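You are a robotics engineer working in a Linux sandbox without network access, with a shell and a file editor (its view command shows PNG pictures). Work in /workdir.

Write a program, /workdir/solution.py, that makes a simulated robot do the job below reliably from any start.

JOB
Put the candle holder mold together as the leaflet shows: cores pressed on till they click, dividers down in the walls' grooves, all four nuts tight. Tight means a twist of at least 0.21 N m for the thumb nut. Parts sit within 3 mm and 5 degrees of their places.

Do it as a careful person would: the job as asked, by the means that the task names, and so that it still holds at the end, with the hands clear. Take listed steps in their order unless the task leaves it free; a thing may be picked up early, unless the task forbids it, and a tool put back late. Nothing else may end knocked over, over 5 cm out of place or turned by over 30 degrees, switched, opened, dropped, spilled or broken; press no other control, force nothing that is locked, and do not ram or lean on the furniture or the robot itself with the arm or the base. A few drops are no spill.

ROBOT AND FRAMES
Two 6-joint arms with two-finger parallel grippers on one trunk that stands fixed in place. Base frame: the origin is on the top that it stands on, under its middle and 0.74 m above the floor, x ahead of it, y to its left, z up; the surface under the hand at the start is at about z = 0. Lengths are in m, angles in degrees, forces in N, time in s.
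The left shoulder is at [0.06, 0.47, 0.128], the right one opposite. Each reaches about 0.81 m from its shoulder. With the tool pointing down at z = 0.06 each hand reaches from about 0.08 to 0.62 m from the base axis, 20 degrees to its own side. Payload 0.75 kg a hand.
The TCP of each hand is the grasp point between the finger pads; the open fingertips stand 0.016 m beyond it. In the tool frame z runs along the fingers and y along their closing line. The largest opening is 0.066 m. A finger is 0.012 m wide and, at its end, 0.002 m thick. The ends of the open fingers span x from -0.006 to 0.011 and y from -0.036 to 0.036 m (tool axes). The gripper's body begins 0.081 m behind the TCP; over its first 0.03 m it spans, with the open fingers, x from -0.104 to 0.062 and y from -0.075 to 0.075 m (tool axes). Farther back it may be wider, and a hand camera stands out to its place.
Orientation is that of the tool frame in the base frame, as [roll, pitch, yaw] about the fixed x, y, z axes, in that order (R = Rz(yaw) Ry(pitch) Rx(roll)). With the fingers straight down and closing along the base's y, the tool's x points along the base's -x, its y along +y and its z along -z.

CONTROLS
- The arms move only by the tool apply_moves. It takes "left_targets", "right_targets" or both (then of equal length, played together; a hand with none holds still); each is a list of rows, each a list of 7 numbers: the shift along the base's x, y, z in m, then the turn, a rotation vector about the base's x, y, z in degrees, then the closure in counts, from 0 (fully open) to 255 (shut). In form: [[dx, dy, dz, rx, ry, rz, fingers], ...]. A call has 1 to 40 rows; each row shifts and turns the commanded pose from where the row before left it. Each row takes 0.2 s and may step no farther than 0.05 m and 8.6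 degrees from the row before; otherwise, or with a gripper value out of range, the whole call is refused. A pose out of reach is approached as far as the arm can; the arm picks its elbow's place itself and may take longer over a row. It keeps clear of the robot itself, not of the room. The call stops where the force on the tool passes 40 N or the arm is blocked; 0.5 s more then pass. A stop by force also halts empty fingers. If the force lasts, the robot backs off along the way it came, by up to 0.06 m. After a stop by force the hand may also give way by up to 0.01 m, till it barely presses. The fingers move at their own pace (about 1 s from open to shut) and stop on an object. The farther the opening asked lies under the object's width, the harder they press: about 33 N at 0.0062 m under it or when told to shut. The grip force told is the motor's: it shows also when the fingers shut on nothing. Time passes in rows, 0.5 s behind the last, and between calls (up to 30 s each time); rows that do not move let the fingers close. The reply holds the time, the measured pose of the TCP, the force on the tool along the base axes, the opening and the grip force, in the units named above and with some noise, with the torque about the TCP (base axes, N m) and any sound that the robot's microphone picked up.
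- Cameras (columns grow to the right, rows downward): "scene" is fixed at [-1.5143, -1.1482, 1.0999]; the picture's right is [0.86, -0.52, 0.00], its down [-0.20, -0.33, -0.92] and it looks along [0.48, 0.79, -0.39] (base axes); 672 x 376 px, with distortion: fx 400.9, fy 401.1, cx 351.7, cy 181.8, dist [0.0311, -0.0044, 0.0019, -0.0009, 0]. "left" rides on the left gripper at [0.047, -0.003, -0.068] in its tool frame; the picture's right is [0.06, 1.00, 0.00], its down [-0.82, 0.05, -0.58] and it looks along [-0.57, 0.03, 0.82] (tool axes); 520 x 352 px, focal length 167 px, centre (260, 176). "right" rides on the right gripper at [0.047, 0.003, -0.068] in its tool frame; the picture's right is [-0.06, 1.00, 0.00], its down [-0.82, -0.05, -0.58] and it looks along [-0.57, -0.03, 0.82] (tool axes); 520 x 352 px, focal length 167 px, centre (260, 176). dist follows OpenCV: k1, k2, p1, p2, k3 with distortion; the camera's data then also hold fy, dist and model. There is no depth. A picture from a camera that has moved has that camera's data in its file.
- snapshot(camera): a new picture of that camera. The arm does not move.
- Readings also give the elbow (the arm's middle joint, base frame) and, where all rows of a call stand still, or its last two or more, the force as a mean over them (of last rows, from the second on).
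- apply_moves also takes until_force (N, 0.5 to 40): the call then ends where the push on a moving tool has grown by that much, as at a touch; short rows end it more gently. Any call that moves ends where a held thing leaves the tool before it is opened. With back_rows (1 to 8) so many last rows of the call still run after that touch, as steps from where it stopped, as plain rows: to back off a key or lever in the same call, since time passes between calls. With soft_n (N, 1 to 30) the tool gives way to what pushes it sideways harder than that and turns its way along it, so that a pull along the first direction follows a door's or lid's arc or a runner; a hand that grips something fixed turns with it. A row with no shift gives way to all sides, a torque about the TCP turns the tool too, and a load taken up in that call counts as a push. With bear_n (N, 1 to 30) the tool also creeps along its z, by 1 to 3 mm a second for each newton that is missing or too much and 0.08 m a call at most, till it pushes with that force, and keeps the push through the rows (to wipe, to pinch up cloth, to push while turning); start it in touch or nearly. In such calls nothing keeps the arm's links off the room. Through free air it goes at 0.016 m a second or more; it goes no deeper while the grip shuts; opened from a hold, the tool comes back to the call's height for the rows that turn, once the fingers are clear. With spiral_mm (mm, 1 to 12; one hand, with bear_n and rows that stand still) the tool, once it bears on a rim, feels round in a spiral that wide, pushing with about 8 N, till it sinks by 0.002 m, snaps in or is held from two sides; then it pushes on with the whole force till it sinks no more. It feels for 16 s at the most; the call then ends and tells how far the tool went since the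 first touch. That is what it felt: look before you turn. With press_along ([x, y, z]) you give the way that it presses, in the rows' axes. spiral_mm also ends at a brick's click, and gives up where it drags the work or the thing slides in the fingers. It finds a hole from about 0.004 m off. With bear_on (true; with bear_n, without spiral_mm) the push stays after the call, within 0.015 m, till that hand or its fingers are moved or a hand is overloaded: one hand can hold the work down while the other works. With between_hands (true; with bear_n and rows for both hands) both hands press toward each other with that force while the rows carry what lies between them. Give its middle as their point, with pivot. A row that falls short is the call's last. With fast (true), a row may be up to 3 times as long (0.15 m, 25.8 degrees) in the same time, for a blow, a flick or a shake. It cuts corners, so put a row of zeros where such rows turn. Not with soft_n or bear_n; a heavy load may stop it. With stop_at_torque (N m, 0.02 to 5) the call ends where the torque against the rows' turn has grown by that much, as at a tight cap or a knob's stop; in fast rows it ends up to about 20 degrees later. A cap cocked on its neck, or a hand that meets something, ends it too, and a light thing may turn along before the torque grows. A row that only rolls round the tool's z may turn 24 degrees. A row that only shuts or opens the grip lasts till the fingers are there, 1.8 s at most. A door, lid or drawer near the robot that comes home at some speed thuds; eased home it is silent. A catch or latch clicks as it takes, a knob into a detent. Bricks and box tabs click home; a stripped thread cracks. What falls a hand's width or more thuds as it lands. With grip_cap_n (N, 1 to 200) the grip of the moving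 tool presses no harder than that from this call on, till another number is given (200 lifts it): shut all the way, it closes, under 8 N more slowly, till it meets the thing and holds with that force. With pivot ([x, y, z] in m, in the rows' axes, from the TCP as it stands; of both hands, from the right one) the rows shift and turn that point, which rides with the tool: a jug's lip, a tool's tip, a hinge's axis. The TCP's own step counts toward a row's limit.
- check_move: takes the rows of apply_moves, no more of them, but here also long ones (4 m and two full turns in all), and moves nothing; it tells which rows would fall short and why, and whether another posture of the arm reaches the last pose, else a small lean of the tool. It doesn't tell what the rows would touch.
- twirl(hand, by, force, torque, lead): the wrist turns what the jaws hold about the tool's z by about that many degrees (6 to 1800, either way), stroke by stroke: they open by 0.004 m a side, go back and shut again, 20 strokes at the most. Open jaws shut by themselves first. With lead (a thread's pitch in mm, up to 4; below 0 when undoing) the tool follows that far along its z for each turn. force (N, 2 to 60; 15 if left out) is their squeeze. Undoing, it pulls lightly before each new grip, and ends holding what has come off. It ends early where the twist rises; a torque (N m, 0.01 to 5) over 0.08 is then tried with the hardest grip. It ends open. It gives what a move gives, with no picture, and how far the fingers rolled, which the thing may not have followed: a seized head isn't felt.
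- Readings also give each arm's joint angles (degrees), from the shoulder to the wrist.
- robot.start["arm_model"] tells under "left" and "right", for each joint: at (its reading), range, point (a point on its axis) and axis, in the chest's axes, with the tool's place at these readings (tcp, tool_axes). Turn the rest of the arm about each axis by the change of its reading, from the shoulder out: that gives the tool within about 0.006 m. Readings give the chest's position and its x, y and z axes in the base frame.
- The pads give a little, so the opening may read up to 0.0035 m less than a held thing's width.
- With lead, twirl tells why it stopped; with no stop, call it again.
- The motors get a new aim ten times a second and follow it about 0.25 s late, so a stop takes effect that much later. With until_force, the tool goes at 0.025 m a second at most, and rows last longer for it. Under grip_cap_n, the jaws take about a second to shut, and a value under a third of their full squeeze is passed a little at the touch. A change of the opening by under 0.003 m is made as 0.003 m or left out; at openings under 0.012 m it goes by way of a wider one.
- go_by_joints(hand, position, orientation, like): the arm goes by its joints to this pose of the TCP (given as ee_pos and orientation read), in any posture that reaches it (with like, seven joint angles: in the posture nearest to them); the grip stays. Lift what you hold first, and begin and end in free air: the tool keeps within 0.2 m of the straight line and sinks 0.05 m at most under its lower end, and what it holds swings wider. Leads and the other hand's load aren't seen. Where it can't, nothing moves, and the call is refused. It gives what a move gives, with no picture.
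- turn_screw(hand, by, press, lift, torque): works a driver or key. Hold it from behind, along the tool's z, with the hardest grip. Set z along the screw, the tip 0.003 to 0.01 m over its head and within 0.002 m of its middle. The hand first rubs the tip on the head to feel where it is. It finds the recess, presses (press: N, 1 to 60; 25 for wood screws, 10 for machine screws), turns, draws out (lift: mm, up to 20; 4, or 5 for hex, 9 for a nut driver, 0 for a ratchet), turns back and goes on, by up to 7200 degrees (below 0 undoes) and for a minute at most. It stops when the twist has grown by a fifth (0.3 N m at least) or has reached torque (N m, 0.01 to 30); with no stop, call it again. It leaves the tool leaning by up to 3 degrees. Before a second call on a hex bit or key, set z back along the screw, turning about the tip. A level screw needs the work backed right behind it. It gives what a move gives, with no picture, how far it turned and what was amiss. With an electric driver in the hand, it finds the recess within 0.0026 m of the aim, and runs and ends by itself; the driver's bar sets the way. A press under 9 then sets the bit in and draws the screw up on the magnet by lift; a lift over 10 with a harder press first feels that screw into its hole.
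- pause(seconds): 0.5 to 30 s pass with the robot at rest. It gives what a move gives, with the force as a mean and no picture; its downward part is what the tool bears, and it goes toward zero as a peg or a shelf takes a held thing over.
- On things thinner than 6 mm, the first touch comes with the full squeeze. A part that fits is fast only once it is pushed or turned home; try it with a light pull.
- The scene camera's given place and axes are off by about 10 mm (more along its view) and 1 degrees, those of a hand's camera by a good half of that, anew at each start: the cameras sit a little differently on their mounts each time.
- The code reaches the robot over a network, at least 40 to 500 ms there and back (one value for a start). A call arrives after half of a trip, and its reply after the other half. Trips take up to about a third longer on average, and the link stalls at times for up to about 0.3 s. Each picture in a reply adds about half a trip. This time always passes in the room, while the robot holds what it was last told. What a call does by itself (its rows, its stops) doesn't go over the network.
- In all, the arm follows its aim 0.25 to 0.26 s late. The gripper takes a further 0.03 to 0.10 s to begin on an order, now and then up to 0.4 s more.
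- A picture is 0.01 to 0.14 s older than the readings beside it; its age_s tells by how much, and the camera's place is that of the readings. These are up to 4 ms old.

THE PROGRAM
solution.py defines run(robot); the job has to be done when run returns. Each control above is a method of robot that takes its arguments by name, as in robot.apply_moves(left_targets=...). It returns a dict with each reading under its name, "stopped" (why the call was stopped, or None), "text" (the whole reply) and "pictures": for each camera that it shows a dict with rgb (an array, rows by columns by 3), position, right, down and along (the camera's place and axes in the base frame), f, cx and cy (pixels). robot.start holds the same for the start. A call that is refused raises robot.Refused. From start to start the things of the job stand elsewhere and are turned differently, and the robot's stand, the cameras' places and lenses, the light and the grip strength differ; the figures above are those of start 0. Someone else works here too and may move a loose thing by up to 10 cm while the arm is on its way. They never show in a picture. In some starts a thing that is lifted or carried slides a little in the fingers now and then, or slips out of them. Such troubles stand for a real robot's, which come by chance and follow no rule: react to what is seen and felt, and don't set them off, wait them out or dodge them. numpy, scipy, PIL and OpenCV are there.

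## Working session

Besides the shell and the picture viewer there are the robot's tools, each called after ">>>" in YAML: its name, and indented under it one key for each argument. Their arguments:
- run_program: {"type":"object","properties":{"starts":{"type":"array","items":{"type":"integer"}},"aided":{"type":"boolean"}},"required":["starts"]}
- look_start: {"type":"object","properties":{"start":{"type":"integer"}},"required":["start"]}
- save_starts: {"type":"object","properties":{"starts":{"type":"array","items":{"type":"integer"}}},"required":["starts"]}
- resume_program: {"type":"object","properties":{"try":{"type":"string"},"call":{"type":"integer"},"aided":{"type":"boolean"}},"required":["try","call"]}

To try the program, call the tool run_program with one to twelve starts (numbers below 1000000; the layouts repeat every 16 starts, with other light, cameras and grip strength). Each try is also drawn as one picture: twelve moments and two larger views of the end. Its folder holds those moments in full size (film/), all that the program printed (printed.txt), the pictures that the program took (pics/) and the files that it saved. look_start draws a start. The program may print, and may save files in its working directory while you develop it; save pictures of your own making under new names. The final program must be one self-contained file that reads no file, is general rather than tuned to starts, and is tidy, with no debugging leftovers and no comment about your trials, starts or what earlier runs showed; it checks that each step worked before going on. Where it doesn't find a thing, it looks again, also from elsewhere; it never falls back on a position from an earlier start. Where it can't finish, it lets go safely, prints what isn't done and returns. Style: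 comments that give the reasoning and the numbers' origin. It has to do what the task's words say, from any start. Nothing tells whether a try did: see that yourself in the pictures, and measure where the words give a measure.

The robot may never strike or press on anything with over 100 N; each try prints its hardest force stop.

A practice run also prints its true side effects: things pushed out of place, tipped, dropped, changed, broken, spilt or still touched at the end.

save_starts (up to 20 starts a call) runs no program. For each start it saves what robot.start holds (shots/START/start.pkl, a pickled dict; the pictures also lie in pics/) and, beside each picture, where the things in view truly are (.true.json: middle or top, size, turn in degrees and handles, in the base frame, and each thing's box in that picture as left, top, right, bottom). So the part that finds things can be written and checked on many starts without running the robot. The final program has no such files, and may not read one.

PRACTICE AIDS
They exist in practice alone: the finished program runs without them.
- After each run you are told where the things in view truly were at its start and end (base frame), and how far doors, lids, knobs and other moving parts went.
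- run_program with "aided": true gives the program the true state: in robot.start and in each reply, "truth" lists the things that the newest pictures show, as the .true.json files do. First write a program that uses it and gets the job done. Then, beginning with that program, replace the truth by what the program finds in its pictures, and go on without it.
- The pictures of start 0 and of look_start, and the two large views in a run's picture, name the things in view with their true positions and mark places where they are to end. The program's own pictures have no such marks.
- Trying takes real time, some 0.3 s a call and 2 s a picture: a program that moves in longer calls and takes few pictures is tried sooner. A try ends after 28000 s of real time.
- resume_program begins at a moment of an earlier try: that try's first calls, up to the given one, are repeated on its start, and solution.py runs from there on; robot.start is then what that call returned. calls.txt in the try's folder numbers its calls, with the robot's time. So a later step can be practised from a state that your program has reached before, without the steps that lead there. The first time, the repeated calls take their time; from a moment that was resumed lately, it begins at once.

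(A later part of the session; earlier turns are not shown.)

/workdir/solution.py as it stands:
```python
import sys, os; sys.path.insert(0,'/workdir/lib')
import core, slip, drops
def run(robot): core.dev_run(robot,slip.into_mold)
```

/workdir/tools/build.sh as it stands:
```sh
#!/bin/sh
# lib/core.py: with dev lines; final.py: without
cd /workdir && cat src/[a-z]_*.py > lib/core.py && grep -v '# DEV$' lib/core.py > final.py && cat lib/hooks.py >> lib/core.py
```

```bash
cd /workdir; sed -n 330,620p src/h_job.py
```

```text
        _, self.arm, span = max(sweeps, key=lambda sweep: sweep[0])
        self.start, self.end = span[::self.arm.sense]   # clockwise, seen from above
        log('wrench', self.arm.side, self.start / DEG, self.end / DEG)  # DEV

    def tool_at(self, arm, roll, height):
        """The upright tool on a nut that is this far above its seat, with the last joint at `roll`."""
        place = carry(self.bench.plate.pose, [*self.nut.seat[:2, 3], WALL_TOP + height + TIP_Z + 0.005])
        toward = place - arm.shoulder
        return tool_pose(place, math.atan2(toward[1], toward[0]) - arm.sense * roll)

    def roll(self, to, step, **options):
        arm = self.arm
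        change = np.r_[0, 0, 0, 0, 0, to - arm.offsets[5] - arm.rest[5]]
        count = math.ceil(abs(change[5]) / step)
        arm.drive([arm.rest + change * (i + 1) / count for i in range(count)], **options)

    def look(self, shift):
        """Measure the mold, and how far above its seat the nut still is."""
        bench, nut = self.bench, self.nut
        view = self.arm.look()
        tries = ((shift, 0.6), (0.015, 0.6), (shift, 0.5))   # near, farther, then with a poorer match
        if not any(bench.locate(view, bench.plate, doubt, share=share).good(share=share)
                   for doubt, share in tries):
            raise Trouble("the mold is not where it was")
        fit = Fit(nut, [view], nut.pose, spread(0.001, 0.002, 0.3 * DEG, 0.1 * DEG), (5, 3, 2), bench.parts)
        log_fit('nut', nut, bench.plate.pose @ upright(*nut.seat[:2, 3], WALL_TOP), fit)  # DEV
        keep(bench, view, 'nut', nut)  # DEV
        if not fit.good(share=0.5):
            rim = carry(inverse(view.camera) @ nut.pose, ring(nut.size * UP, 0.009, 12, "nut")[:, :3])
            column, row = np.clip(view.project(rim), 0, np.array(view.fingers.shape[::-1]) - 1).astype(int).T
            if not colour_mask(view, "nut")[row, column].any():
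                bench.plate.riders.remove(nut)
                bench.lost.append(nut)
            raise Trouble("the nut does not sit on its stud")
        nut.seat[2, 3] = (inverse(bench.plate.pose) @ fit.pose)[2, 3]
        bench.plate.put(bench.plate.pose)
        return nut.seat[2, 3] - WALL_TOP

    def grip(self, height, force, shift=0.0):
        """Come down on the nut and shut; tells whether the pads hold it, clear of the wall."""
        arm = self.arm
        goal = self.tool_at(arm, self.start, np.clip(height - 0.0015, 0, 0.008)) @ upright(-shift, 0)
        arm.move(goal, step=0.004)
        for _ in range(2):
            if np.linalg.norm(arm.error(goal)) > 0.002:
                arm.move(raised(goal, 0.01), step=0.008)
                arm.move(goal, step=0.004)
        arm.set_opening(0, grip_cap_n=force)
        state(arm, 'gripped', goal)  # DEV
        tip = carry(inverse(self.bench.plate.pose) @ arm.tool, [0, 0, TIP_Z])
        return abs(arm.opening - self.nut.size[1]) < 0.0015 and tip[2] > WALL_TOP + 0.0015

    def rise(self):
        """Let go, and swing back for the next stroke well above the wall."""
        arm = self.arm
        arm.set_opening(self.opening)
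        arm.move(upright(0, 0, self.tool_at(arm, 0, 0.019)[2, 3] - arm.tool[2, 3]) @ arm.tool, step=0.008)
        self.roll(self.start, 22 * DEG)

    def run_down(self):
        """Quick strokes with a light grip, which slips before it could harm the thread."""
        arm, lowest, idle = self.arm, math.inf, 0
        while idle < 6:
            height = self.look(0.003)
            lowest, idle = (height, 0) if height < lowest - 0.0005 else (lowest, idle + 1)
            met = False
            if self.grip(height, 10):
                arm.press(4 if height > 0.006 else 1)   # the thread catches under a light push
                self.roll(self.end, (15 if height > 0.0025 else 5) * DEG, stop_at_torque=0.1)
                met = arm.reply["stopped"]
            state(arm, f'turned False {bool(met)} False {arm.reply[arm.side + "_ft_torque"]} {arm.joints[5] / DEG:.0f}')  # DEV
            self.rise()
            if met and self.look(0.003) < 0.0015:
                return
        if lowest > 0.0015:
            raise Trouble("the nut does not run down its thread")

    def pull_tight(self):
        """Short strokes with the full grip, until two of them have met the twist of a tight nut.

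        The pads slip over the nut's twelve corners soon after that, so no stroke can strip the
        thread.  They bite best with their middle, which lies 3 mm beside the wrist's axis."""
        arm, proofs = self.arm, 0
        for _ in range(8):
            self.look(0.006)
            twists = [0.0]
            if self.grip(0, FULL_GRIP, 0.003):
                for angle in np.arange(9, 37, 9) * DEG:
                    self.roll(self.start + arm.sense * angle, 4.5 * DEG)
                    twists.append(arm.reply[arm.side + "_ft_torque"][2])
            log('  twists', [round(t, 2) for t in twists])  # DEV
            self.rise()
            proofs += max(twists) >= TIGHT
            if proofs == 2 and self.look(0.006) < 0.0015:
                return
        raise Trouble("the nut does not get tight")

    def tighten(self):
        bench, arm = self.bench, self.arm
        bench.travel(arm, self.tool_at(arm, self.start, 0.025))
        arm.set_opening(self.opening)
        self.run_down()
        self.pull_tight()
        self.nut.tight = True


class Job:
    """Takes the leaflet's steps in order, and starts a step afresh when it has gone wrong."""

    def __init__(self, robot):
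        self.bench, self.hold = Bench(robot), None
        self.setbacks = self.stages = 0   # since the last part went into its place

    def free_seats(self, kind):
        fitted = self.bench.fitted(kind) if self.bench.plate else []
        return [seat for seat in SEATS[kind] if all(gap(seat, part.seat) > 0.01 for part in fitted)]

    def slack_nuts(self):
        return [nut for nut in self.bench.fitted("nut") if not nut.tight] if self.bench.plate else []

    def to_do(self):
        return [kind for kind in SEATS if self.free_seats(kind)]

    def transfers(self, part, room, wary):
        """The ways to take a part to a free seat; or to the other hand, or just out of the way.

        Unless `wary`, the hand may brush other fallen parts."""
        bench, whim = self.bench, max(self.setbacks - 1, 0)
        brushed = [other for other in bench.loose if other.floor is None and not wary]
        obstacles = bench.obstacles(part, *brushed, clutter=wary)
        grips = all_grips(bench.arms, part)
        source = stances(grips, part, part.pose, room, obstacles, whim)
        if not source:
            return []
        if part.upturned:
            offers = dict.fromkeys(shared_grips(bench.arms, part), (0.0, 0.0))
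            return [Transfer(part, source, offers, part.pose)]
        if part.kind != self.to_do()[0]:
            return [Transfer(part, source, source, part.pose)]
        seats = self.free_seats(part.kind)
        if part.kind == "divider" and self.setbacks < 3:
            # Going from the near end on, none is carried along an open channel that it could fall into.
            seats = [min(seats, key=lambda seat: gap(bench.plate.pose @ seat, part.pose))]
        targets = [stances(grips, part, bench.plate.pose @ seat, LEAVING, obstacles, whim) for seat in seats]
        return [Transfer(part, source, target, seat) for target, seat in zip(targets, seats)]

    def plan(self, parts, room, wary):
        """The easiest of the parts' transfers, or else one to a spot from where that gets easy.

        Returns it, and whether it is the direct one."""
        transfers = [transfer for part in parts for transfer in self.transfers(part, room, wary)]
        # A fallen part goes first, as it may lie in the way of the others.
        transfers = [transfer for transfer in transfers if transfer.part.floor is None] or transfers
        if not transfers:
            return None, False
        best = direct = min(transfers, key=lambda transfer: transfer.cost)
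        cost, relay = direct.cost, 3.0   # what setting down and taking up again is worth in awkwardness
        if cost > 2 * relay:
            whole = min(transfers, key=lambda each: least_cost(each.source) + least_cost(each.target))
            part, source, target = whole.part, whole.source, whole.target
            obstacles = self.bench.obstacles(part, clutter=True)
            grips = sorted(source, key=source.get)[:8] + sorted(target, key=target.get)[:8]
            for spot in free_spots(part, obstacles):
                there = stances(grips, part, spot, COMING, obstacles)
                first, second = Transfer(part, source, there, spot), Transfer(part, there, target, spot)
                if first.cost + second.cost + relay < cost:
                    best, cost = first, first.cost + second.cost + relay
        log('plan', best.part.kind, best.arm.side, 'direct' if best is direct else 'relay', round(cost, 1), 'from', best.part.pose[:2, 3] * 1e3, 'to', best.place[:2, 3] * 1e3, 'lean', round(math.asin(best.grip[0, 2]) / DEG), 'room', room) if cost < math.inf else 0  # DEV
        return (best if cost < math.inf else None), best is direct

    def take_up(self, transfer, room):
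        transfer.part.put(transfer.part.pose @ upright(0, 0, 0, transfer.spin))
        self.hold = Hold(self.bench, transfer.arm, transfer.part, transfer.grip)
        return self.hold.pick_up(room)

    def fish_out(self, part):
        """Lift a part out of the mold by its very top, and put it aside; tells whether there was a way."""
        bench = self.bench
        grips = all_grips(bench.arms, part, shallow=True)
        for room in (COMING, 0.004, 0.002):
            source = stances(grips, part, part.pose, room, bench.obstacles(part))
            if source:
                log('plan', part.kind, '- fish_out', room)  # DEV
                if self.take_up(Transfer(part, source, source, part.pose), room):
                    if part not in bench.loose:
                        bench.plate.riders.remove(part)
                        bench.loose.append(part)
                    self.hold.arm.move(raised(self.hold.arm.tool, SIZE["wall"][2]), step=0.004, touching=True)
                    self.hold.follow()
                    self.hold.put_aside()
                self.hold = None
                return True
        return False

    def open_cell(self, stray):
        """Take out again the divider nearest to a part in the mold; tells whether there was one."""
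        dividers = sorted(self.bench.fitted("divider"), key=lambda divider: gap(divider.pose, stray.pose))
        return any(self.fish_out(divider) for divider in dividers)

    def loosen(self, part):
        """Do something about a part that is hemmed in; tells whether anything could be done."""
        bench = self.bench
        remedies = [self.fish_out, bench.shove, self.open_cell] if bench.on_mold(part) else [bench.shove]
        if self.stages + self.setbacks > 3:
            random.shuffle(remedies)   # or one that does not help would hold up the others
        return any(remedy(part) for remedy in remedies)

    def bring(self, kind):
        """Take a part of this kind to its seat, or do one stage of that; tells which."""
        bench = self.bench
        # What has fallen into the mold goes first, or it would be built in.
        parts = ([part for part in bench.loose if bench.on_mold(part)]
                 or [part for part in bench.loose if part.kind == kind])
        for room, wary in ((COMING, True), (0.004, False)):
            transfer, direct = self.plan(parts, room, wary)
            if transfer:
                break
            # Where the fingers have no room, or have failed with little, the part needs more.
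            if (not wary or self.setbacks > 2) and any(self.loosen(part) for part in parts):
                bench.take_stock()
                return False
        else:
            raise Trouble(f"no {kind} is in sight that a hand could bring to its place")
        seated = False
        if self.take_up(transfer, room):
            if not direct:
                self.hold.set_down(transfer.place)
            elif transfer.part.upturned or transfer.part.kind != kind:
                while self.hold.part.upturned:
                    log('plan', kind, self.hold.arm.side, 'handover', room)  # DEV
                    self.hold = self.hold.hand_over()
                self.hold.put_aside()
            else:
                seated = self.hold.fit(transfer.place)
        self.hold = None
        return seated

    def free_hands(self):
        """Put down what is held, open the fingers and park the arms."""
        hold, self.hold = self.hold, None
        if hold and hold.arm.closure == 255:
            hold.follow()
            if hold.holds():
                with contextlib.suppress(Trouble):
                    hold.put_aside()
        arm = self.bench.busy
        if arm and arm.closure == 255:
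            arm.set_opening(arm.opening + 2 * LEAVING)
        self.bench.park()

    def run(self):
        bench, trouble = self.bench, None
        while (self.to_do() or self.slack_nuts()) and self.setbacks < 7 and self.stages < 12:
            try:
                if not bench.plate:
                    bench.calibrate()
                elif trouble:
                    self.free_hands()
                    bench.take_stock()
                trouble = None
                if self.slack_nuts():
                    Wrench(bench, self.slack_nuts()[0]).tighten()
                elif not self.bring(self.to_do()[0]):
                    self.stages += 1
                    continue
                self.setbacks = self.stages = 0
            except Trouble as setback:
                log('TROUBLE', setback)  # DEV
                trouble, self.setbacks = setback, self.setbacks + 1
        with contextlib.suppress(Trouble):
            self.free_hands()
        self.report(trouble)

    def report(self, trouble):
        left = [f"{len(self.free_seats(kind))} {kind}(s) not fitted" for kind in self.to_do()]
        left += ["a nut not tight" for _ in self.slack_nuts()]
        print(f"Not done: {', '.join(left)}.  Last trouble: {trouble}." if left else
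              "The mold is together, and all four nuts are tight.")


def run(robot):
    Job(robot).run()
```

```bash
cd /workdir; sh tools/build.sh; python3 tools/unused.py; cp final.py solution.py; cp final.py tmp/final_ctx9a.py; mkdir -p tmp/src_ctx9; cp src/*.py tmp/src_ctx9/; grep -n "DEV\|log(" solution.py | head; wc -l solution.py; python3 -c "import solution"
```

```text
undefined set()
499:        return found, offsets - EDGE_BIAS * np.tanh(2 * np.log(inner / outer))
2023 solution.py
```

>>> run_program:
  starts: [204,205,206,207,208,209,210,211,212,213,214,215]

```text
start 204: the program ran to its end; ended at 1659 s after 695 calls; force stops 0; side effects: none; picture: runs/034_start204/film.png
truly, at the start (base frame, m): mold base plate middle [0.28, 0.026, 0.038], turned -90.0 degrees; grooved mold wall middle [0.267, 0.247, 0.02], turned 168.0 degrees; grooved mold wall middle [0.345, 0.398, 0.02], turned -175.0 degrees; mold divider middle [0.221, -0.205, 0.026], turned -90.0 degrees; mold divider middle [0.257, -0.205, 0.026], turned -90.0 degrees; mold divider middle [0.293, -0.205, 0.026], turned -90.0 degrees; mold divider middle [0.329, -0.205, 0.026], turned -90.0 degrees; round mold core middle [0.387, 0.156, 0.009], turned -87.0 degrees; round mold core middle [0.406, -0.129, 0.009], turned -30.0 degrees; round mold core middle [0.391, -0.053, 0.009], turned 69.0 degrees; thumb nut middle [0.165, 0.017, 0.007], turned 116.0 degrees; thumb nut middle [0.406, -0.202, 0.007], turned -109.0 degrees; thumb nut middle [0.178, -0.327, 0.007], turned -112.0 degrees; thumb nut middle [0.299, -0.314, 0.007], turned 23.0 degrees; leaflet middle [0.566, 0.079, 0.133], turned -92.0 degrees; large mixing cup middle [0.57, -0.44, 0.054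], turned 131.0 degrees
truly, at the end (base frame, m): mold base plate middle [0.275, 0.02, 0.038], turned -91.0 degrees; grooved mold wall middle [0.232, 0.02, 0.037], turned -91.0 degrees; grooved mold wall middle [0.318, 0.019, 0.037], turned 89.0 degrees; mold divider middle [0.273, -0.083, 0.037], turned 179.0 degrees; mold divider middle [0.275, 0.055, 0.037], turned -1.0 degrees; mold divider middle [0.278, 0.123, 0.037], turned -1.0 degrees; mold divider middle [0.275, -0.014, 0.037], turned 179.0 degrees; round mold core middle [0.275, 0.02, 0.026], turned -19.0 degrees; round mold core middle [0.274, -0.049, 0.026], turned -59.0 degrees; round mold core middle [0.276, 0.089, 0.026], turned 22.0 degrees; thumb nut middle [0.234, 0.145, 0.064], turned 11.0 degrees; thumb nut middle [0.319, 0.143, 0.064], turned 40.0 degrees; thumb nut middle [0.23, -0.103, 0.064], turned -86.0 degrees; thumb nut middle [0.315, -0.104, 0.064], turned 51.0 degrees; poured mosaic piece middle [0.21, 0.504, 0.008], turned -120.0 degrees; poured mosaic piece middle [0.316, 0.506, 0.008], turned -75.0 degrees
The mold is together, and all four nuts are tight.

start 205: the program ran to its end; ended at 1726 s after 744 calls; force stops 0; side effects: none; picture: runs/034_start205/film.png
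truly, at the start (base frame, m): mold base plate middle [0.229, -0.04, 0.038], turned -136.0 degrees; grooved mold wall middle [0.283, 0.155, 0.02], turned 0.0 degrees; grooved mold wall middle [0.291, 0.277, 0.02], turned -170.0 degrees; mold divider middle [0.271, -0.255, 0.026], turned -90.0 degrees; mold divider middle [0.307, -0.255, 0.026], turned -90.0 degrees; mold divider middle [0.343, -0.255, 0.026], turned -90.0 degrees; mold divider middle [0.379, -0.255, 0.026], turned -90.0 degrees; round mold core middle [0.418, 0.364, 0.009], turned 5.0 degrees; round mold core middle [0.487, -0.129, 0.009], turned -101.0 degrees; round mold core middle [0.47, 0.022, 0.009], turned -107.0 degrees; thumb nut middle [0.495, -0.232, 0.007], turned 122.0 degrees; thumb nut middle [0.427, -0.267, 0.007], turned -125.0 degrees; thumb nut middle [0.251, -0.395, 0.007], turned -71.0 degrees; thumb nut middle [0.506, -0.297, 0.007], turned 148.0 degrees; poured mosaic piece middle [0.366, 0.456, 0.008], turned -75.0 degrees; poured mosaic piece middle [0.463, 0.456, 0.008], turned -140.0 degrees
truly, at the end (base frame, m): mold base plate middle [0.227, -0.038, 0.038], turned -132.0 degrees; grooved mold wall middle [0.196, -0.009, 0.037], turned -132.0 degrees; grooved mold wall middle [0.259, -0.066, 0.037], turned 48.0 degrees; mold divider middle [0.158, -0.114, 0.037], turned -42.0 degrees; mold divider middle [0.251, -0.013, 0.037], turned -42.0 degrees; mold divider middle [0.297, 0.04, 0.037], turned 138.0 degrees; mold divider middle [0.204, -0.063, 0.037], turned -42.0 degrees; round mold core middle [0.273, 0.013, 0.026], turned -10.0 degrees; round mold core middle [0.227, -0.038, 0.026], turned 173.0 degrees; round mold core middle [0.181, -0.089, 0.026],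 turned 168.0 degrees; thumb nut middle [0.279, 0.083, 0.064], turned 173.0 degrees; thumb nut middle [0.112, -0.101, 0.064], turned -99.0 degrees; thumb nut middle [0.175, -0.158, 0.064], turned -60.0 degrees; thumb nut middle [0.342, 0.026, 0.064], turned -149.0 degrees; poured mosaic piece middle [0.26, 0.454, 0.008], turned -120.0 degrees; poured mosaic piece middle [0.366, 0.456, 0.008], turned -75.0 degrees
The mold is together, and all four nuts are tight.

start 206: the program ran to its end; ended at 2111 s after 886 calls; force stops 0; side effects: none; picture: runs/034_start206/film.png
truly, at the start (base frame, m): mold base plate middle [0.247, 0.062, 0.038], turned -22.0 degrees; grooved mold wall middle [0.357, 0.208, 0.02], turned -178.0 degrees; grooved mold wall middle [0.478, 0.332, 0.02], turned -12.0 degrees; mold divider middle [0.271, -0.255, 0.026], turned -90.0 degrees; mold divider middle [0.307, -0.255, 0.026], turned -90.0 degrees; mold divider middle [0.343, -0.255, 0.026], turned -90.0 degrees; mold divider middle [0.379, -0.255, 0.026], turned -90.0 degrees; round mold core middle [0.307, -0.152, 0.009], turned 72.0 degrees; round mold core middle [0.454, -0.034, 0.009], turned 52.0 degrees; round mold core middle [0.375, -0.133, 0.009], turned -174.0 degrees; thumb nut middle [0.493, -0.31, 0.007], turned 152.0 degrees; thumb nut middle [0.368, -0.356, 0.007], turned -26.0 degrees; thumb nut middle [0.158, -0.199, 0.007], turned 105.0 degrees; thumb nut middle [0.231, -0.119, 0.007], turned -169.0 degrees; leaflet middle [0.643, -0.007, 0.133], turned -89.0 degrees
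truly, at the end (base frame, m): mold base plate middle [0.242, 0.056, 0.038], turned -22.0 degrees; grooved mold wall middle [0.258, 0.096, 0.037], turned 158.0 degrees; grooved mold wall middle [0.226, 0.016, 0.037], turned -22.0 degrees; mold divider middle [0.338, 0.017, 0.037], turned -112.0 degrees; mold divider middle [0.211, 0.07, 0.037], turned -112.0 degrees; mold divider middle [0.146, 0.096, 0.037], turned -113.0 degrees; mold divider middle [0.275, 0.044, 0.037], turned -112.0 degrees; round mold core middle [0.242, 0.056, 0.026], turned -70.0 degrees; round mold core middle [0.306, 0.03, 0.026], turned 60.0 degrees; thumb nut middle [0.373, 0.049, 0.064], turned 81.0 degrees; thumb nut middle [0.341, -0.03, 0.064], turned 91.0 degrees; thumb nut middle [0.111, 0.063, 0.064], turned 24.0 degrees; poured mosaic piece middle [0.26, 0.454, 0.008], turned -120.0 degrees; poured mosaic piece middle [0.366, 0.456, 0.008], turned -75.0 degrees; poured mosaic piece middle [0.26, 0.555, 0.008], turned -20.0 degrees; poured mosaic piece middle [0.367, 0.557, 0.008], turned -50.0 degrees
The mold is together, and all four nuts are tight.

start 207: the program ran to its end; ended at 1805 s after 866 calls; force stops 0; side effects: none; picture: runs/034_start207/film.png
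truly, at the start (base frame, m): mold base plate middle [0.34, 0.03, 0.038], turned -90.0 degrees; grooved mold wall middle [0.276, 0.254, 0.02], turned 165.0 degrees; grooved mold wall middle [0.514, 0.36, 0.02], turned -7.0 degrees; mold divider middle [0.271, -0.205, 0.026], turned -90.0 degrees; mold divider middle [0.307, -0.205, 0.026], turned -90.0 degrees; mold divider middle [0.343, -0.205, 0.026], turned -90.0 degrees; mold divider middle [0.379, -0.205, 0.026], turned -90.0 degrees; round mold core middle [0.467, -0.05, 0.009], turned 86.0 degrees; round mold core middle [0.454, 0.138, 0.009], turned -52.0 degrees; round mold core middle [0.22, 0.068, 0.009], turned -146.0 degrees; thumb nut middle [0.102, -0.126, 0.007], turned 128.0 degrees; thumb nut middle [0.55, -0.258, 0.007], turned 38.0 degrees; thumb nut middle [0.305, -0.374, 0.007], turned 97.0 degrees; thumb nut middle [0.208, -0.102, 0.007], turned -100.0 degrees; leaflet middle [0.615, 0.082, 0.133], turned -90.0 degrees; large mixing cup middle [0.62, -0.44, 0.054], turned 131.0 degrees
truly, at the end (base frame, m): mold base plate middle [0.327, 0.026, 0.038], turned -89.0 degrees; grooved mold wall middle [0.37, 0.028, 0.037], turned 91.0 degrees; grooved mold wall middle [0.284, 0.026, 0.037], turned -89.0 degrees; mold divider middle [0.33, -0.077, 0.037], turned -179.0 degrees; mold divider middle [0.328, 0.061, 0.037], turned 1.0 degrees; mold divider middle [0.327, 0.13, 0.037], turned 1.0 degrees; mold divider middle [0.327, -0.008, 0.037], turned -179.0 degrees; round mold core middle [0.329, -0.043, 0.026], turned 2.0 degrees; round mold core middle [0.327, 0.026, 0.026], turned -37.0 degrees; round mold core middle [0.326, 0.095, 0.026], turned -149.0 degrees; thumb nut middle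 [0.372, -0.097, 0.064], turned 105.0 degrees; thumb nut middle [0.368, 0.151, 0.064], turned -81.0 degrees; thumb nut middle [0.287, -0.098, 0.064], turned 147.0 degrees; thumb nut middle [0.283, 0.15, 0.064], turned 30.0 degrees; poured mosaic piece middle [0.26, 0.504, 0.008], turned -120.0 degrees; poured mosaic piece middle [0.366, 0.506, 0.008], turned -75.0 degrees
The mold is together, and all four nuts are tight.

start 208: the program ran to its end; ended at 1797 s after 771 calls; force stops 0; side effects: none; picture: runs/034_start208/film.png
truly, at the start (base frame, m): mold base plate middle [0.207, -0.013, 0.038], turned 108.0 degrees; grooved mold wall middle [0.295, 0.182, 0.02], turned -177.0 degrees; grooved mold wall middle [0.304, 0.31, 0.02], turned -5.0 degrees; mold divider middle [0.271, -0.255, 0.026], turned -90.0 degrees; mold divider middle [0.307, -0.255, 0.026], turned -90.0 degrees; mold divider middle [0.343, -0.255, 0.026], turned -90.0 degrees; mold divider middle [0.379, -0.255, 0.026], turned -90.0 degrees; round mold core middle [0.41, -0.001, 0.009], turned -30.0 degrees; round mold core middle [0.44, -0.092, 0.009], turned -66.0 degrees; round mold core middle [0.451, -0.343, 0.009], turned 169.0 degrees; thumb nut middle [0.422, -0.172, 0.007], turned -160.0 degrees; thumb nut middle [0.55, -0.283, 0.007], turned 177.0 degrees; thumb nut middle [0.487, -0.197, 0.007], turned 72.0 degrees; thumb nut middle [0.363, -0.325, 0.007], turned 110.0 degrees; poured mosaic piece middle [0.366, 0.456, 0.008], turned -75.0 degrees; poured mosaic piece middle [0.463, 0.456, 0.008], turned -140.0 degrees
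truly, at the end (base frame, m): mold base plate middle [0.205, -0.011, 0.038], turned 103.0 degrees; grooved mold wall middle [0.247, -0.001, 0.037], turned 103.0 degrees; grooved mold wall middle [0.163, -0.02, 0.037], turned -77.0 degrees; mold divider middle [0.23, -0.111, 0.037], turned -167.0 degrees; mold divider middle [0.18, 0.09, 0.037], turned 14.0 degrees; mold divider middle [0.197, 0.023, 0.037], turned -167.0 degrees; mold divider middle [0.214, -0.044, 0.037], turned -167.0 degrees; round mold core middle [0.19, 0.056, 0.026], turned 32.0 degrees; round mold core middle [0.221, -0.078, 0.026], turned -27.0 degrees; thumb nut middle [0.192, -0.141, 0.064], turned -114.0 degrees; thumb nut middle [0.219, 0.12, 0.064], turned 161.0 degrees; thumb nut middle [0.136, 0.1, 0.064], turned -171.0 degrees; thumb nut middle [0.274, -0.122, 0.064], turned 131.0 degrees; poured mosaic piece middle [0.26, 0.454, 0.008], turned -120.0 degrees; poured mosaic piece middle [0.366, 0.456, 0.008], turned -75.0 degrees; poured mosaic piece middle [0.26, 0.555, 0.008], turned -20.0 degrees
The mold is together, and all four nuts are tight.

start 209: the program ran to its end; ended at 1487 s after 717 calls; force stops 0; side effects: none; picture: runs/034_start209/film.png
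truly, at the start (base frame, m): mold base plate middle [0.287, -0.069, 0.038], turned -87.0 degrees; grooved mold wall middle [0.205, 0.147, 0.02], turned -180.0 degrees; grooved mold wall middle [0.387, 0.281, 0.02], turned 174.0 degrees; mold divider middle [0.221, -0.305, 0.026], turned -90.0 degrees; mold divider middle [0.257, -0.305, 0.026], turned -90.0 degrees; mold divider middle [0.293, -0.305, 0.026], turned -90.0 degrees; mold divider middle [0.329, -0.305, 0.026], turned -90.0 degrees; round mold core middle [0.397, 0.072, 0.009], turned 11.0 degrees; round mold core middle [0.41, -0.193, 0.009], turned 99.0 degrees; round mold core middle [0.131, -0.225, 0.009], turned -131.0 degrees; thumb nut middle [0.498, -0.378, 0.007], turned -177.0 degrees; thumb nut middle [0.39, -0.479, 0.007], turned 174.0 degrees; thumb nut middle [0.331, -0.398, 0.007], turned -61.0 degrees; thumb nut middle [0.11, -0.344, 0.007], turned -104.0 degrees; poured mosaic piece middle [0.412, 0.508, 0.008], turned -55.0 degrees; poured mosaic piece middle [0.413, 0.406, 0.008], turned -140.0 degrees
truly, at the end (base frame, m): mold base plate middle [0.272, -0.064, 0.038], turned -87.0 degrees; grooved mold wall middle [0.315, -0.062, 0.037], turned 93.0 degrees; grooved mold wall middle [0.229, -0.067, 0.037], turned -87.0 degrees; mold divider middle [0.279, -0.168, 0.037], turned -177.0 degrees; mold divider middle [0.27, -0.029, 0.037], turned -177.0 degrees; mold divider middle [0.267, 0.039, 0.037], turned 3.0 degrees; mold divider middle [0.273, -0.099, 0.037], turned -176.0 degrees; round mold core middle [0.268, 0.005, 0.026], turned -24.0 degrees; round mold core middle [0.276, -0.133, 0.026], turned 128.0 degrees; round mold core middle [0.272, -0.064, 0.026],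 turned -148.0 degrees; thumb nut middle [0.307, 0.063, 0.064], turned -95.0 degrees; thumb nut middle [0.322, -0.185, 0.064], turned -117.0 degrees; thumb nut middle [0.237, -0.19, 0.064], turned 1.0 degrees; thumb nut middle [0.222, 0.058, 0.064], turned 55.0 degrees; poured mosaic piece middle [0.21, 0.404, 0.008], turned -120.0 degrees; poured mosaic piece middle [0.316, 0.406, 0.008], turned -75.0 degrees
The mold is together, and all four nuts are tight.

start 210: the program ran to its end; ended at 1551 s after 728 calls; force stops 0; side effects: none; picture: runs/034_start210/film.png
truly, at the start (base frame, m): mold base plate middle [0.189, 0.044, 0.038], turned 80.0 degrees; grooved mold wall middle [0.339, 0.265, 0.02], turned 178.0 degrees; grooved mold wall middle [0.435, 0.343, 0.02], turned -1.0 degrees; mold divider middle [0.221, -0.205, 0.026], turned -90.0 degrees; mold divider middle [0.257, -0.205, 0.026], turned -90.0 degrees; mold divider middle [0.293, -0.205, 0.026], turned -90.0 degrees; mold divider middle [0.329, -0.205, 0.026], turned -90.0 degrees; round mold core middle [0.429, 0.422, 0.009], turned -136.0 degrees; round mold core middle [0.354, -0.067, 0.009], turned 105.0 degrees; round mold core middle [0.343, 0.205, 0.009], turned 74.0 degrees; thumb nut middle [0.42, 0.024, 0.007], turned 124.0 degrees; thumb nut middle [0.2, -0.283, 0.007], turned 71.0 degrees; thumb nut middle [0.444, -0.367, 0.007], turned 90.0 degrees; thumb nut middle [0.14, -0.188, 0.007], turned 177.0 degrees; leaflet middle [0.576, -0.004, 0.133], turned -90.0 degrees; large mixing cup middle [0.62, -0.36, 0.054], turned -86.0 degrees
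truly, at the end (base frame, m): mold base plate middle [0.184, 0.046, 0.038], turned 81.0 degrees; grooved mold wall middle [0.225, 0.038, 0.037], turned 81.0 degrees; grooved mold wall middle [0.141, 0.052, 0.037], turned -99.0 degrees; mold divider middle [0.177, 0.012, 0.037], turned 171.0 degrees; mold divider middle [0.2, 0.147, 0.037], turned -10.0 degrees; mold divider middle [0.189, 0.08, 0.037], turned -9.0 degrees; round mold core middle [0.195, 0.114, 0.026], turned -66.0 degrees; round mold core middle [0.184, 0.046, 0.026], turned 68.0 degrees; thumb nut middle [0.205, -0.084, 0.064], turned 74.0 degrees; thumb nut middle [0.246, 0.161, 0.064], turned 164.0 degrees; thumb nut middle [0.121, -0.07, 0.064], turned 167.0 degrees; poured mosaic piece middle [0.21, 0.504, 0.008], turned -120.0 degrees; poured mosaic piece middle [0.316, 0.506, 0.008], turned -75.0 degrees; poured mosaic piece middle [0.21, 0.605, 0.008], turned -20.0 degrees; poured mosaic piece middle [0.413, 0.506, 0.008], turned -140.0 degrees; poured mosaic piece middle [0.317, 0.607, 0.008], turned -50.0 degrees
The mold is together, and all four nuts are tight.

start 211: the program ran to its end; ended at 1558 s after 715 calls; force stops 0; side effects: none; picture: runs/034_start211/film.png
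truly, at the start (base frame, m): mold base plate middle [0.257, -0.045, 0.038], turned 99.0 degrees; grooved mold wall middle [0.323, 0.15, 0.02], turned 177.0 degrees; grooved mold wall middle [0.233, 0.314, 0.02], turned -149.0 degrees; mold divider middle [0.271, -0.255, 0.026], turned -90.0 degrees; mold divider middle [0.307, -0.255, 0.026], turned -90.0 degrees; mold divider middle [0.343, -0.255, 0.026], turned -90.0 degrees; mold divider middle [0.379, -0.255, 0.026], turned -90.0 degrees; round mold core middle [0.418, -0.04, 0.009], turned 60.0 degrees; round mold core middle [0.441, -0.269, 0.009], turned 36.0 degrees; round mold core middle [0.404, -0.116, 0.009], turned 13.0 degrees; thumb nut middle [0.517, -0.316, 0.007], turned 111.0 degrees; thumb nut middle [0.261, -0.458, 0.007], turned -155.0 degrees; thumb nut middle [0.445, -0.346, 0.007], turned 42.0 degrees; thumb nut middle [0.227, -0.329, 0.007], turned 136.0 degrees; leaflet middle [0.607, -0.04, 0.133], turned -85.0 degrees; large mixing cup middle [0.62, -0.49, 0.054], turned 131.0 degrees
truly, at the end (base frame, m): mold base plate middle [0.253, -0.047, 0.038], turned 99.0 degrees; grooved mold wall middle [0.295, -0.04, 0.037], turned 99.0 degrees; grooved mold wall middle [0.211, -0.054, 0.037], turned -81.0 degrees; mold divider middle [0.269, -0.149, 0.037], turned -171.0 degrees; mold divider middle [0.247, -0.013, 0.037], turned -171.0 degrees; mold divider middle [0.237, 0.056, 0.037], turned 9.0 degrees; mold divider middle [0.259, -0.081, 0.037], turned -171.0 degrees; round mold core middle [0.243, 0.022, 0.026], turned 124.0 degrees; round mold core middle [0.264, -0.115, 0.026], turned 35.0 degrees; thumb nut middle [0.276, 0.082, 0.064], turned -151.0 degrees; thumb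 nut middle [0.314, -0.163, 0.064], turned -78.0 degrees; thumb nut middle [0.192, 0.069, 0.064], turned -116.0 degrees; thumb nut middle [0.23, -0.176, 0.064], turned 180.0 degrees; poured mosaic piece middle [0.26, 0.454, 0.008], turned -120.0 degrees; poured mosaic piece middle [0.366, 0.456, 0.008], turned -75.0 degrees; poured mosaic piece middle [0.26, 0.555, 0.008], turned -20.0 degrees
The mold is together, and all four nuts are tight.

start 212: the program ran to its end; ended at 1615 s after 783 calls; force stops 0; side effects: none; picture: runs/034_start212/film.png
truly, at the start (base frame, m): mold base plate middle [0.226, 0.068, 0.038], turned -11.0 degrees; grooved mold wall middle [0.332, 0.239, 0.02], turned -159.0 degrees; grooved mold wall middle [0.452, 0.377, 0.02], turned -169.0 degrees; mold divider middle [0.271, -0.205, 0.026], turned -90.0 degrees; mold divider middle [0.307, -0.205, 0.026], turned -90.0 degrees; mold divider middle [0.343, -0.205, 0.026], turned -90.0 degrees; mold divider middle [0.379, -0.205, 0.026], turned -90.0 degrees; round mold core middle [0.42, -0.149, 0.009], turned 88.0 degrees; round mold core middle [0.476, 0.093, 0.009], turned 35.0 degrees; round mold core middle [0.242, -0.118, 0.009], turned 0.0 degrees; thumb nut middle [0.141, -0.24, 0.007], turned 79.0 degrees; thumb nut middle [0.514, -0.233, 0.007], turned -30.0 degrees; thumb nut middle [0.399, -0.308, 0.007], turned -117.0 degrees; thumb nut middle [0.408, -0.401, 0.007], turned -21.0 degrees; leaflet middle [0.64, 0.028, 0.133], turned -92.0 degrees
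truly, at the end (base frame, m): mold base plate middle [0.228, 0.072, 0.038], turned -8.0 degrees; grooved mold wall middle [0.223, 0.03, 0.037], turned -8.0 degrees; grooved mold wall middle [0.235, 0.115, 0.037], turned 172.0 degrees; mold divider middle [0.263, 0.066, 0.037], turned -98.0 degrees; mold divider middle [0.127, 0.086, 0.037], turned -98.0 degrees; mold divider middle [0.195, 0.078, 0.037], turned -98.0 degrees; mold divider middle [0.332, 0.059, 0.037], turned 82.0 degrees; round mold core middle [0.297, 0.063, 0.026], turned -76.0 degrees; round mold core middle [0.228, 0.072, 0.026], turned -145.0 degrees; round mold core middle [0.16, 0.082, 0.026], turned -102.0 degrees; thumb nut middle [0.345, 0.013, 0.064], turned 111.0 degrees; thumb nut middle [0.357, 0.097, 0.064], turned 27.0 degrees; thumb nut middle [0.1, 0.048, 0.064], turned -176.0 degrees; thumb nut middle [0.112, 0.132, 0.064], turned -157.0 degrees; poured mosaic piece middle [0.26, 0.504, 0.008], turned -120.0 degrees; poured mosaic piece middle [0.366, 0.506, 0.008], turned -75.0 degrees
The mold is together, and all four nuts are tight.

start 213: the program ran to its end; ended at 1745 s after 758 calls; force stops 0; side effects: none; picture: runs/034_start213/film.png
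truly, at the start (base frame, m): mold base plate middle [0.33, -0.01, 0.038], turned -91.0 degrees; grooved mold wall middle [0.358, 0.218, 0.02], turned -177.0 degrees; grooved mold wall middle [0.413, 0.314, 0.02], turned -174.0 degrees; mold divider middle [0.271, -0.255, 0.026], turned -90.0 degrees; mold divider middle [0.307, -0.255, 0.026], turned -90.0 degrees; mold divider middle [0.343, -0.255, 0.026], turned -90.0 degrees; mold divider middle [0.379, -0.255, 0.026], turned -90.0 degrees; round mold core middle [0.469, 0.078, 0.009], turned 5.0 degrees; round mold core middle [0.476, 0.012, 0.009], turned -31.0 degrees; round mold core middle [0.484, 0.154, 0.009], turned -160.0 degrees; thumb nut middle [0.33, -0.365, 0.007], turned -37.0 degrees; thumb nut middle [0.47, -0.227, 0.007], turned -17.0 degrees; thumb nut middle [0.418, -0.395, 0.007], turned 80.0 degrees; thumb nut middle [0.185, -0.058, 0.007], turned 51.0 degrees; large mixing cup middle [0.62, -0.49, 0.054], turned 131.0 degrees; large mixing cup middle [0.67, -0.41, 0.054], turned -86.0 degrees
truly, at the end (base frame, m): mold base plate middle [0.318, -0.007, 0.038], turned -90.0 degrees; grooved mold wall middle [0.361, -0.006, 0.037], turned 90.0 degrees; grooved mold wall middle [0.275, -0.006, 0.037], turned -90.0 degrees; mold divider middle [0.318, -0.041, 0.037], turned 180.0 degrees; mold divider middle [0.319, 0.097, 0.037], turned 0.0 degrees; mold divider middle [0.318, 0.028, 0.037], turned 0.0 degrees; mold divider middle [0.316, -0.11, 0.037], turned 180.0 degrees; round mold core middle [0.318, 0.062, 0.026], turned 120.0 degrees; round mold core middle [0.318, -0.076, 0.026], turned -102.0 degrees; round mold core middle [0.318, -0.007, 0.026], turned 61.0 degrees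; thumb nut middle [0.275, -0.13, 0.064], turned 17.0 degrees; thumb nut middle [0.361, 0.117, 0.064], turned 55.0 degrees; thumb nut middle [0.276, 0.117, 0.064], turned -110.0 degrees; thumb nut middle [0.36, -0.131, 0.064], turned 61.0 degrees; poured mosaic piece middle [0.26, 0.454, 0.008], turned -120.0 degrees; poured mosaic piece middle [0.366, 0.456, 0.008], turned -75.0 degrees
The mold is together, and all four nuts are tight.

start 214: the program ran to its end; ended at 1551 s after 734 calls; force stops 0; side effects: none; picture: runs/034_start214/film.png
truly, at the start (base frame, m): mold base plate middle [0.321, 0.018, 0.038], turned -83.0 degrees; grooved mold wall middle [0.394, 0.21, 0.02], turned -177.0 degrees; grooved mold wall middle [0.388, 0.304, 0.02], turned 8.0 degrees; mold divider middle [0.271, -0.255, 0.026], turned -90.0 degrees; mold divider middle [0.307, -0.255, 0.026], turned -90.0 degrees; mold divider middle [0.343, -0.255, 0.026], turned -90.0 degrees; mold divider middle [0.379, -0.255, 0.026], turned -90.0 degrees; round mold core middle [0.446, 0.116, 0.009], turned -32.0 degrees; round mold core middle [0.53, -0.33, 0.009], turned 150.0 degrees; round mold core middle [0.463, -0.033, 0.009], turned 114.0 degrees; thumb nut middle [0.093, -0.186, 0.007], turned -155.0 degrees; thumb nut middle [0.443, -0.167, 0.007], turned 114.0 degrees; thumb nut middle [0.198, -0.073, 0.007], turned 87.0 degrees; thumb nut middle [0.269, -0.457, 0.007], turned -40.0 degrees; leaflet middle [0.621, -0.038, 0.133], turned -88.0 degrees; large mixing cup middle [0.67, -0.41, 0.054], turned -86.0 degrees
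truly, at the end (base frame, m): mold base plate middle [0.314, 0.017, 0.038], turned -84.0 degrees; grooved mold wall middle [0.357, 0.022, 0.037], turned 96.0 degrees; grooved mold wall middle [0.271, 0.013, 0.037], turned -84.0 degrees; mold divider middle [0.324, -0.086, 0.037], turned -174.0 degrees; mold divider middle [0.31, 0.052, 0.037], turned 6.0 degrees; mold divider middle [0.303, 0.12, 0.037], turned 6.0 degrees; mold divider middle [0.319, -0.017, 0.037], turned -174.0 degrees; round mold core middle [0.307, 0.086, 0.026], turned -35.0 degrees; round mold core middle [0.321, -0.052, 0.026], turned -179.0 degrees; thumb nut middle [0.285, -0.111, 0.064], turned -175.0 degrees; thumb nut middle [0.343, 0.145, 0.064], turned 23.0 degrees; thumb nut middle [0.259, 0.136, 0.064], turned -96.0 degrees; thumb nut middle [0.37, -0.102, 0.064], turned 16.0 degrees; poured mosaic piece middle [0.26, 0.454, 0.008], turned -120.0 degrees; poured mosaic piece middle [0.366, 0.456, 0.008], turned -75.0 degrees; poured mosaic piece middle [0.26, 0.555, 0.008], turned -20.0 degrees
The mold is together, and all four nuts are tight.

start 215: the program ran to its end; ended at 1859 s after 831 calls; force stops 0; side effects: none; picture: runs/034_start215/film.png
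truly, at the start (base frame, m): mold base plate middle [0.364, -0.036, 0.038], turned -99.0 degrees; grooved mold wall middle [0.231, 0.154, 0.02], turned -2.0 degrees; grooved mold wall middle [0.525, 0.297, 0.02], turned -169.0 degrees; mold divider middle [0.271, -0.255, 0.026], turned -90.0 degrees; mold divider middle [0.307, -0.255, 0.026], turned -90.0 degrees; mold divider middle [0.343, -0.255, 0.026], turned -90.0 degrees; mold divider middle [0.379, -0.255, 0.026], turned -90.0 degrees; round mold core middle [0.214, -0.099, 0.009], turned -179.0 degrees; round mold core middle [0.498, 0.21, 0.009], turned -63.0 degrees; round mold core middle [0.106, -0.089, 0.009], turned 163.0 degrees; thumb nut middle [0.493, 0.094, 0.007], turned 158.0 degrees; thumb nut middle [0.486, -0.219, 0.007], turned 45.0 degrees; thumb nut middle [0.357, -0.386, 0.007], turned 121.0 degrees; large mixing cup middle [0.62, -0.49, 0.054], turned 131.0 degrees; leaflet middle [0.634, -0.02, 0.133], turned -90.0 degrees; large mixing cup middle [0.67, -0.41, 0.054], turned -86.0 degrees
truly, at the end (base frame, m): mold base plate middle [0.353, -0.038, 0.038], turned -98.0 degrees; grooved mold wall middle [0.31, -0.032, 0.037], turned -98.0 degrees; grooved mold wall middle [0.396, -0.043, 0.037], turned 82.0 degrees; mold divider middle [0.338, -0.14, 0.037], turned 172.0 degrees; mold divider middle [0.359, -0.003, 0.037], turned -7.0 degrees; mold divider middle [0.367, 0.064, 0.037], turned -7.0 degrees; mold divider middle [0.347, -0.072, 0.037], turned 172.0 degrees; round mold core middle [0.353, -0.038, 0.026], turned -101.0 degrees; round mold core middle [0.362, 0.031, 0.026], turned 18.0 degrees; round mold core middle [0.344, -0.106, 0.026], turned 141.0 degrees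; thumb nut middle [0.327, 0.091, 0.064], turned -166.0 degrees; thumb nut middle [0.412, 0.079, 0.064], turned 65.0 degrees; thumb nut middle [0.294, -0.155, 0.064], turned 165.0 degrees; thumb nut middle [0.379, -0.166, 0.064], turned 176.0 degrees; poured mosaic piece middle [0.26, 0.454, 0.008], turned -120.0 degrees; poured mosaic piece middle [0.366, 0.456, 0.008], turned -75.0 degrees
The mold is together, and all four nuts are tight.
```

```bash
cd /workdir; ls runs/034_start206 runs/034_start206/film; cat tools/mont.py; cat tools/plate.sh; head -c 600 runs/034_start206/calls.txt; ls runs/034_start206/pics | tail -5
```

```text
runs/034_start206:
calls.txt
film
film.png
pics
printed.txt
solution.py

runs/034_start206/film:
00_0s.png
01_49s.png
02_95s.png
03_213s.png
04_351s.png
05_487s.png
06_744s.png
07_972s.png
08_1195s.png
09_1474s.png
10_1734s.png
11_2111s.png
import sys, cv2, numpy as np
# usage: mont.py out scale cols files...
out,scale,cols=sys.argv[1],float(sys.argv[2]),int(sys.argv[3])
ims=[]
for f in sys.argv[4:]:
    rot=f.endswith('@'); f=f.rstrip('@')
    im=cv2.imread(f)
    if rot: im=im[::-1,::-1]
    im=cv2.resize(im,None,fx=scale,fy=scale,interpolation=cv2.INTER_CUBIC if scale>=1 else cv2.INTER_AREA)
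    cv2.putText(im,f.split('/')[-1][:-4],(5,im.shape[0]-8),0,0.6,(0,255,255),2)
    ims.append(im)
h=max(i.shape[0] for i in ims); w=max(i.shape[1] for i in ims)
ims=[cv2.copyMakeBorder(i,0,h-i.shape[0],0,w-i.shape[1],cv2.BORDER_CONSTANT) for i in ims]
while len(ims)%cols: ims.append(np.zeros_like(ims[0]))
cv2.imwrite(out,np.vstack([np.hstack(ims[i:i+cols]) for i in range(0,len(ims),cols)]))
#!/bin/sh
# where the true plate moved, with the plans and troubles
grep -E "est-truth|plan |TROUBLE" $1/log.txt | sed -E 's/ +/ /g' | awk '/est-truth/{i=index($0,"plate [0"); s=substr($0,i+6); gsub(/[][,]/,"",s); split(s,a," "); d=sqrt((a[1]-x)^2+(a[2]-y)^2)*1000; if(d>2.5||(a[4]-w)^2>3){printf "%s MOVED %.0fmm %.0fdeg | ",$1,d,a[4]-w; x=a[1];y=a[2];w=a[4]}; next} /plan/{printf "%s %s%s | ",$1,$3,toupper(substr($4,1,1)); next} {printf "%s | ",substr($0,1,60)} END{print ""}'
1 4.4 s apply_moves
2 7.0 s apply_moves
3 8.7 s apply_moves
4 9.7 s apply_moves
5 11.9 s apply_moves
6 12.3 s snapshot
7 15.1 s apply_moves
8 15.5 s snapshot
9 18.6 s apply_moves
10 18.9 s snapshot
11 21.6 s apply_moves
12 21.9 s snapshot
13 24.6 s apply_moves
14 25.0 s snapshot
15 28.0 s apply_moves
16 29.7 s apply_moves
17 30.8 s apply_moves
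18 32.8 s apply_moves
19 33.1 s snapshot
20 36.0 s apply_moves
21 36.3 s snapshot
22 39.1 s apply_moves
23 39.5 s snapshot
24 42.1 s apply_moves
25 42.4 s snapshot
26 45.1 s apply_moves
27 45.4 s snapshot
28 48.5 s apply_moves
29 53.9 s apply_moves
30 54928_left.png
938_left.json
938_left.png
948_left.json
948_left.png
```

View /workdir/runs/034_start206/film.png

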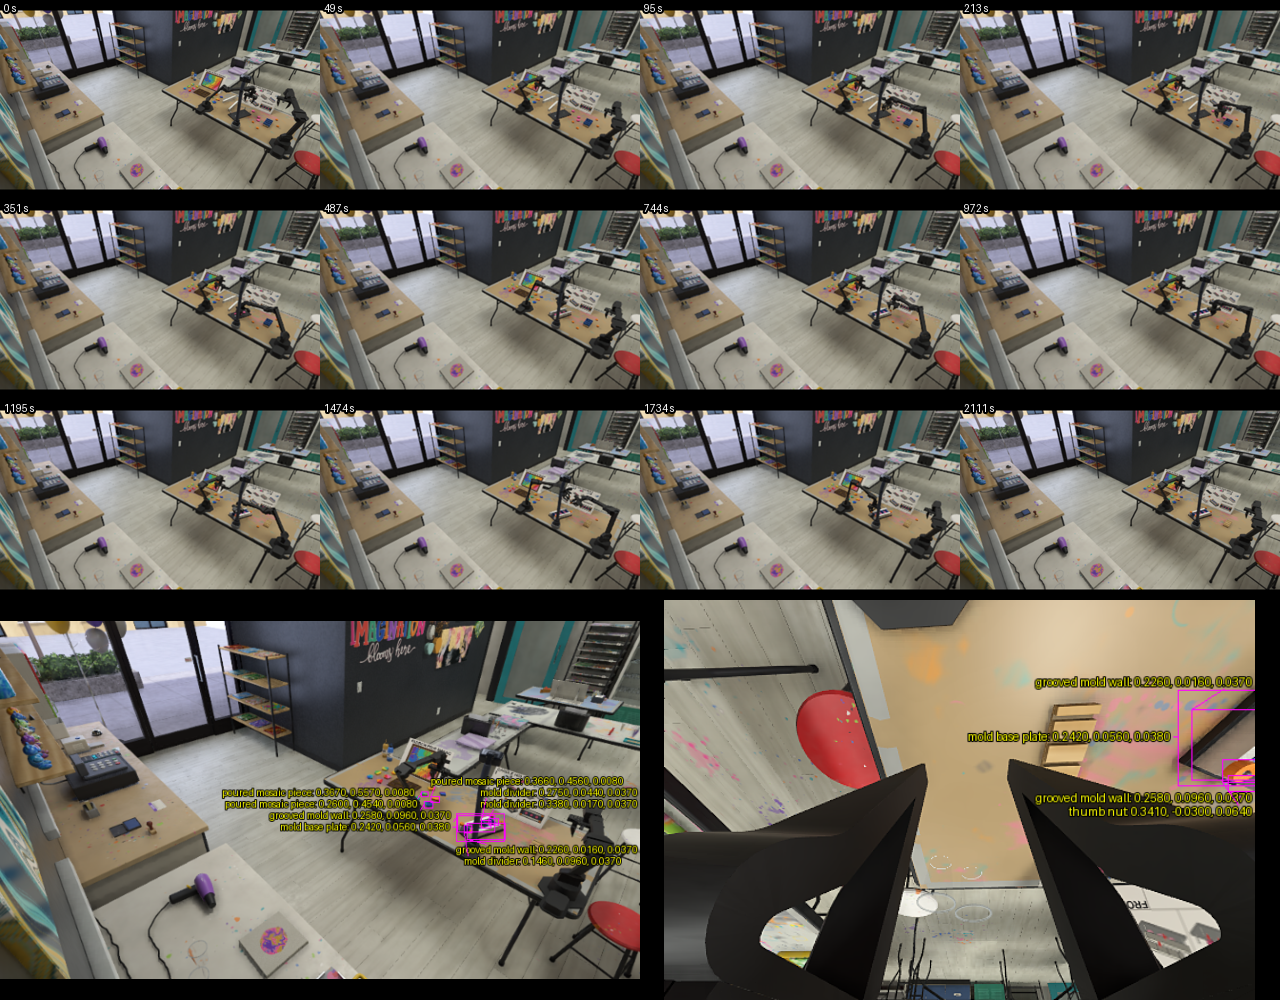

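```bash
cd /workdir; files=""; for s in 204 205 206 207 208 209 210 211 212 213 214 215; do f=$(ls runs/034_start$s/pics/*.png | sort -t/ -k4 -n | tail -1); cp $f tmp/e$s.png; files="$files tmp/e$s.png"; done; python3 tools/mont.py tmp/ends034.png 0.8 4 $files; for s in 204 205 206 207 208 209 210 211 212 213 214 215; do echo $s $(ls runs/034_start$s/pics/*.png | wc -l) $(grep -c . runs/034_start$s/calls.txt); done
```

```text
204 154 695
205 156 744
206 192 886
207 201 866
208 169 771
209 159 717
210 167 728
211 166 715
212 163 783
213 172 758
214 157 734
215 194 831
```

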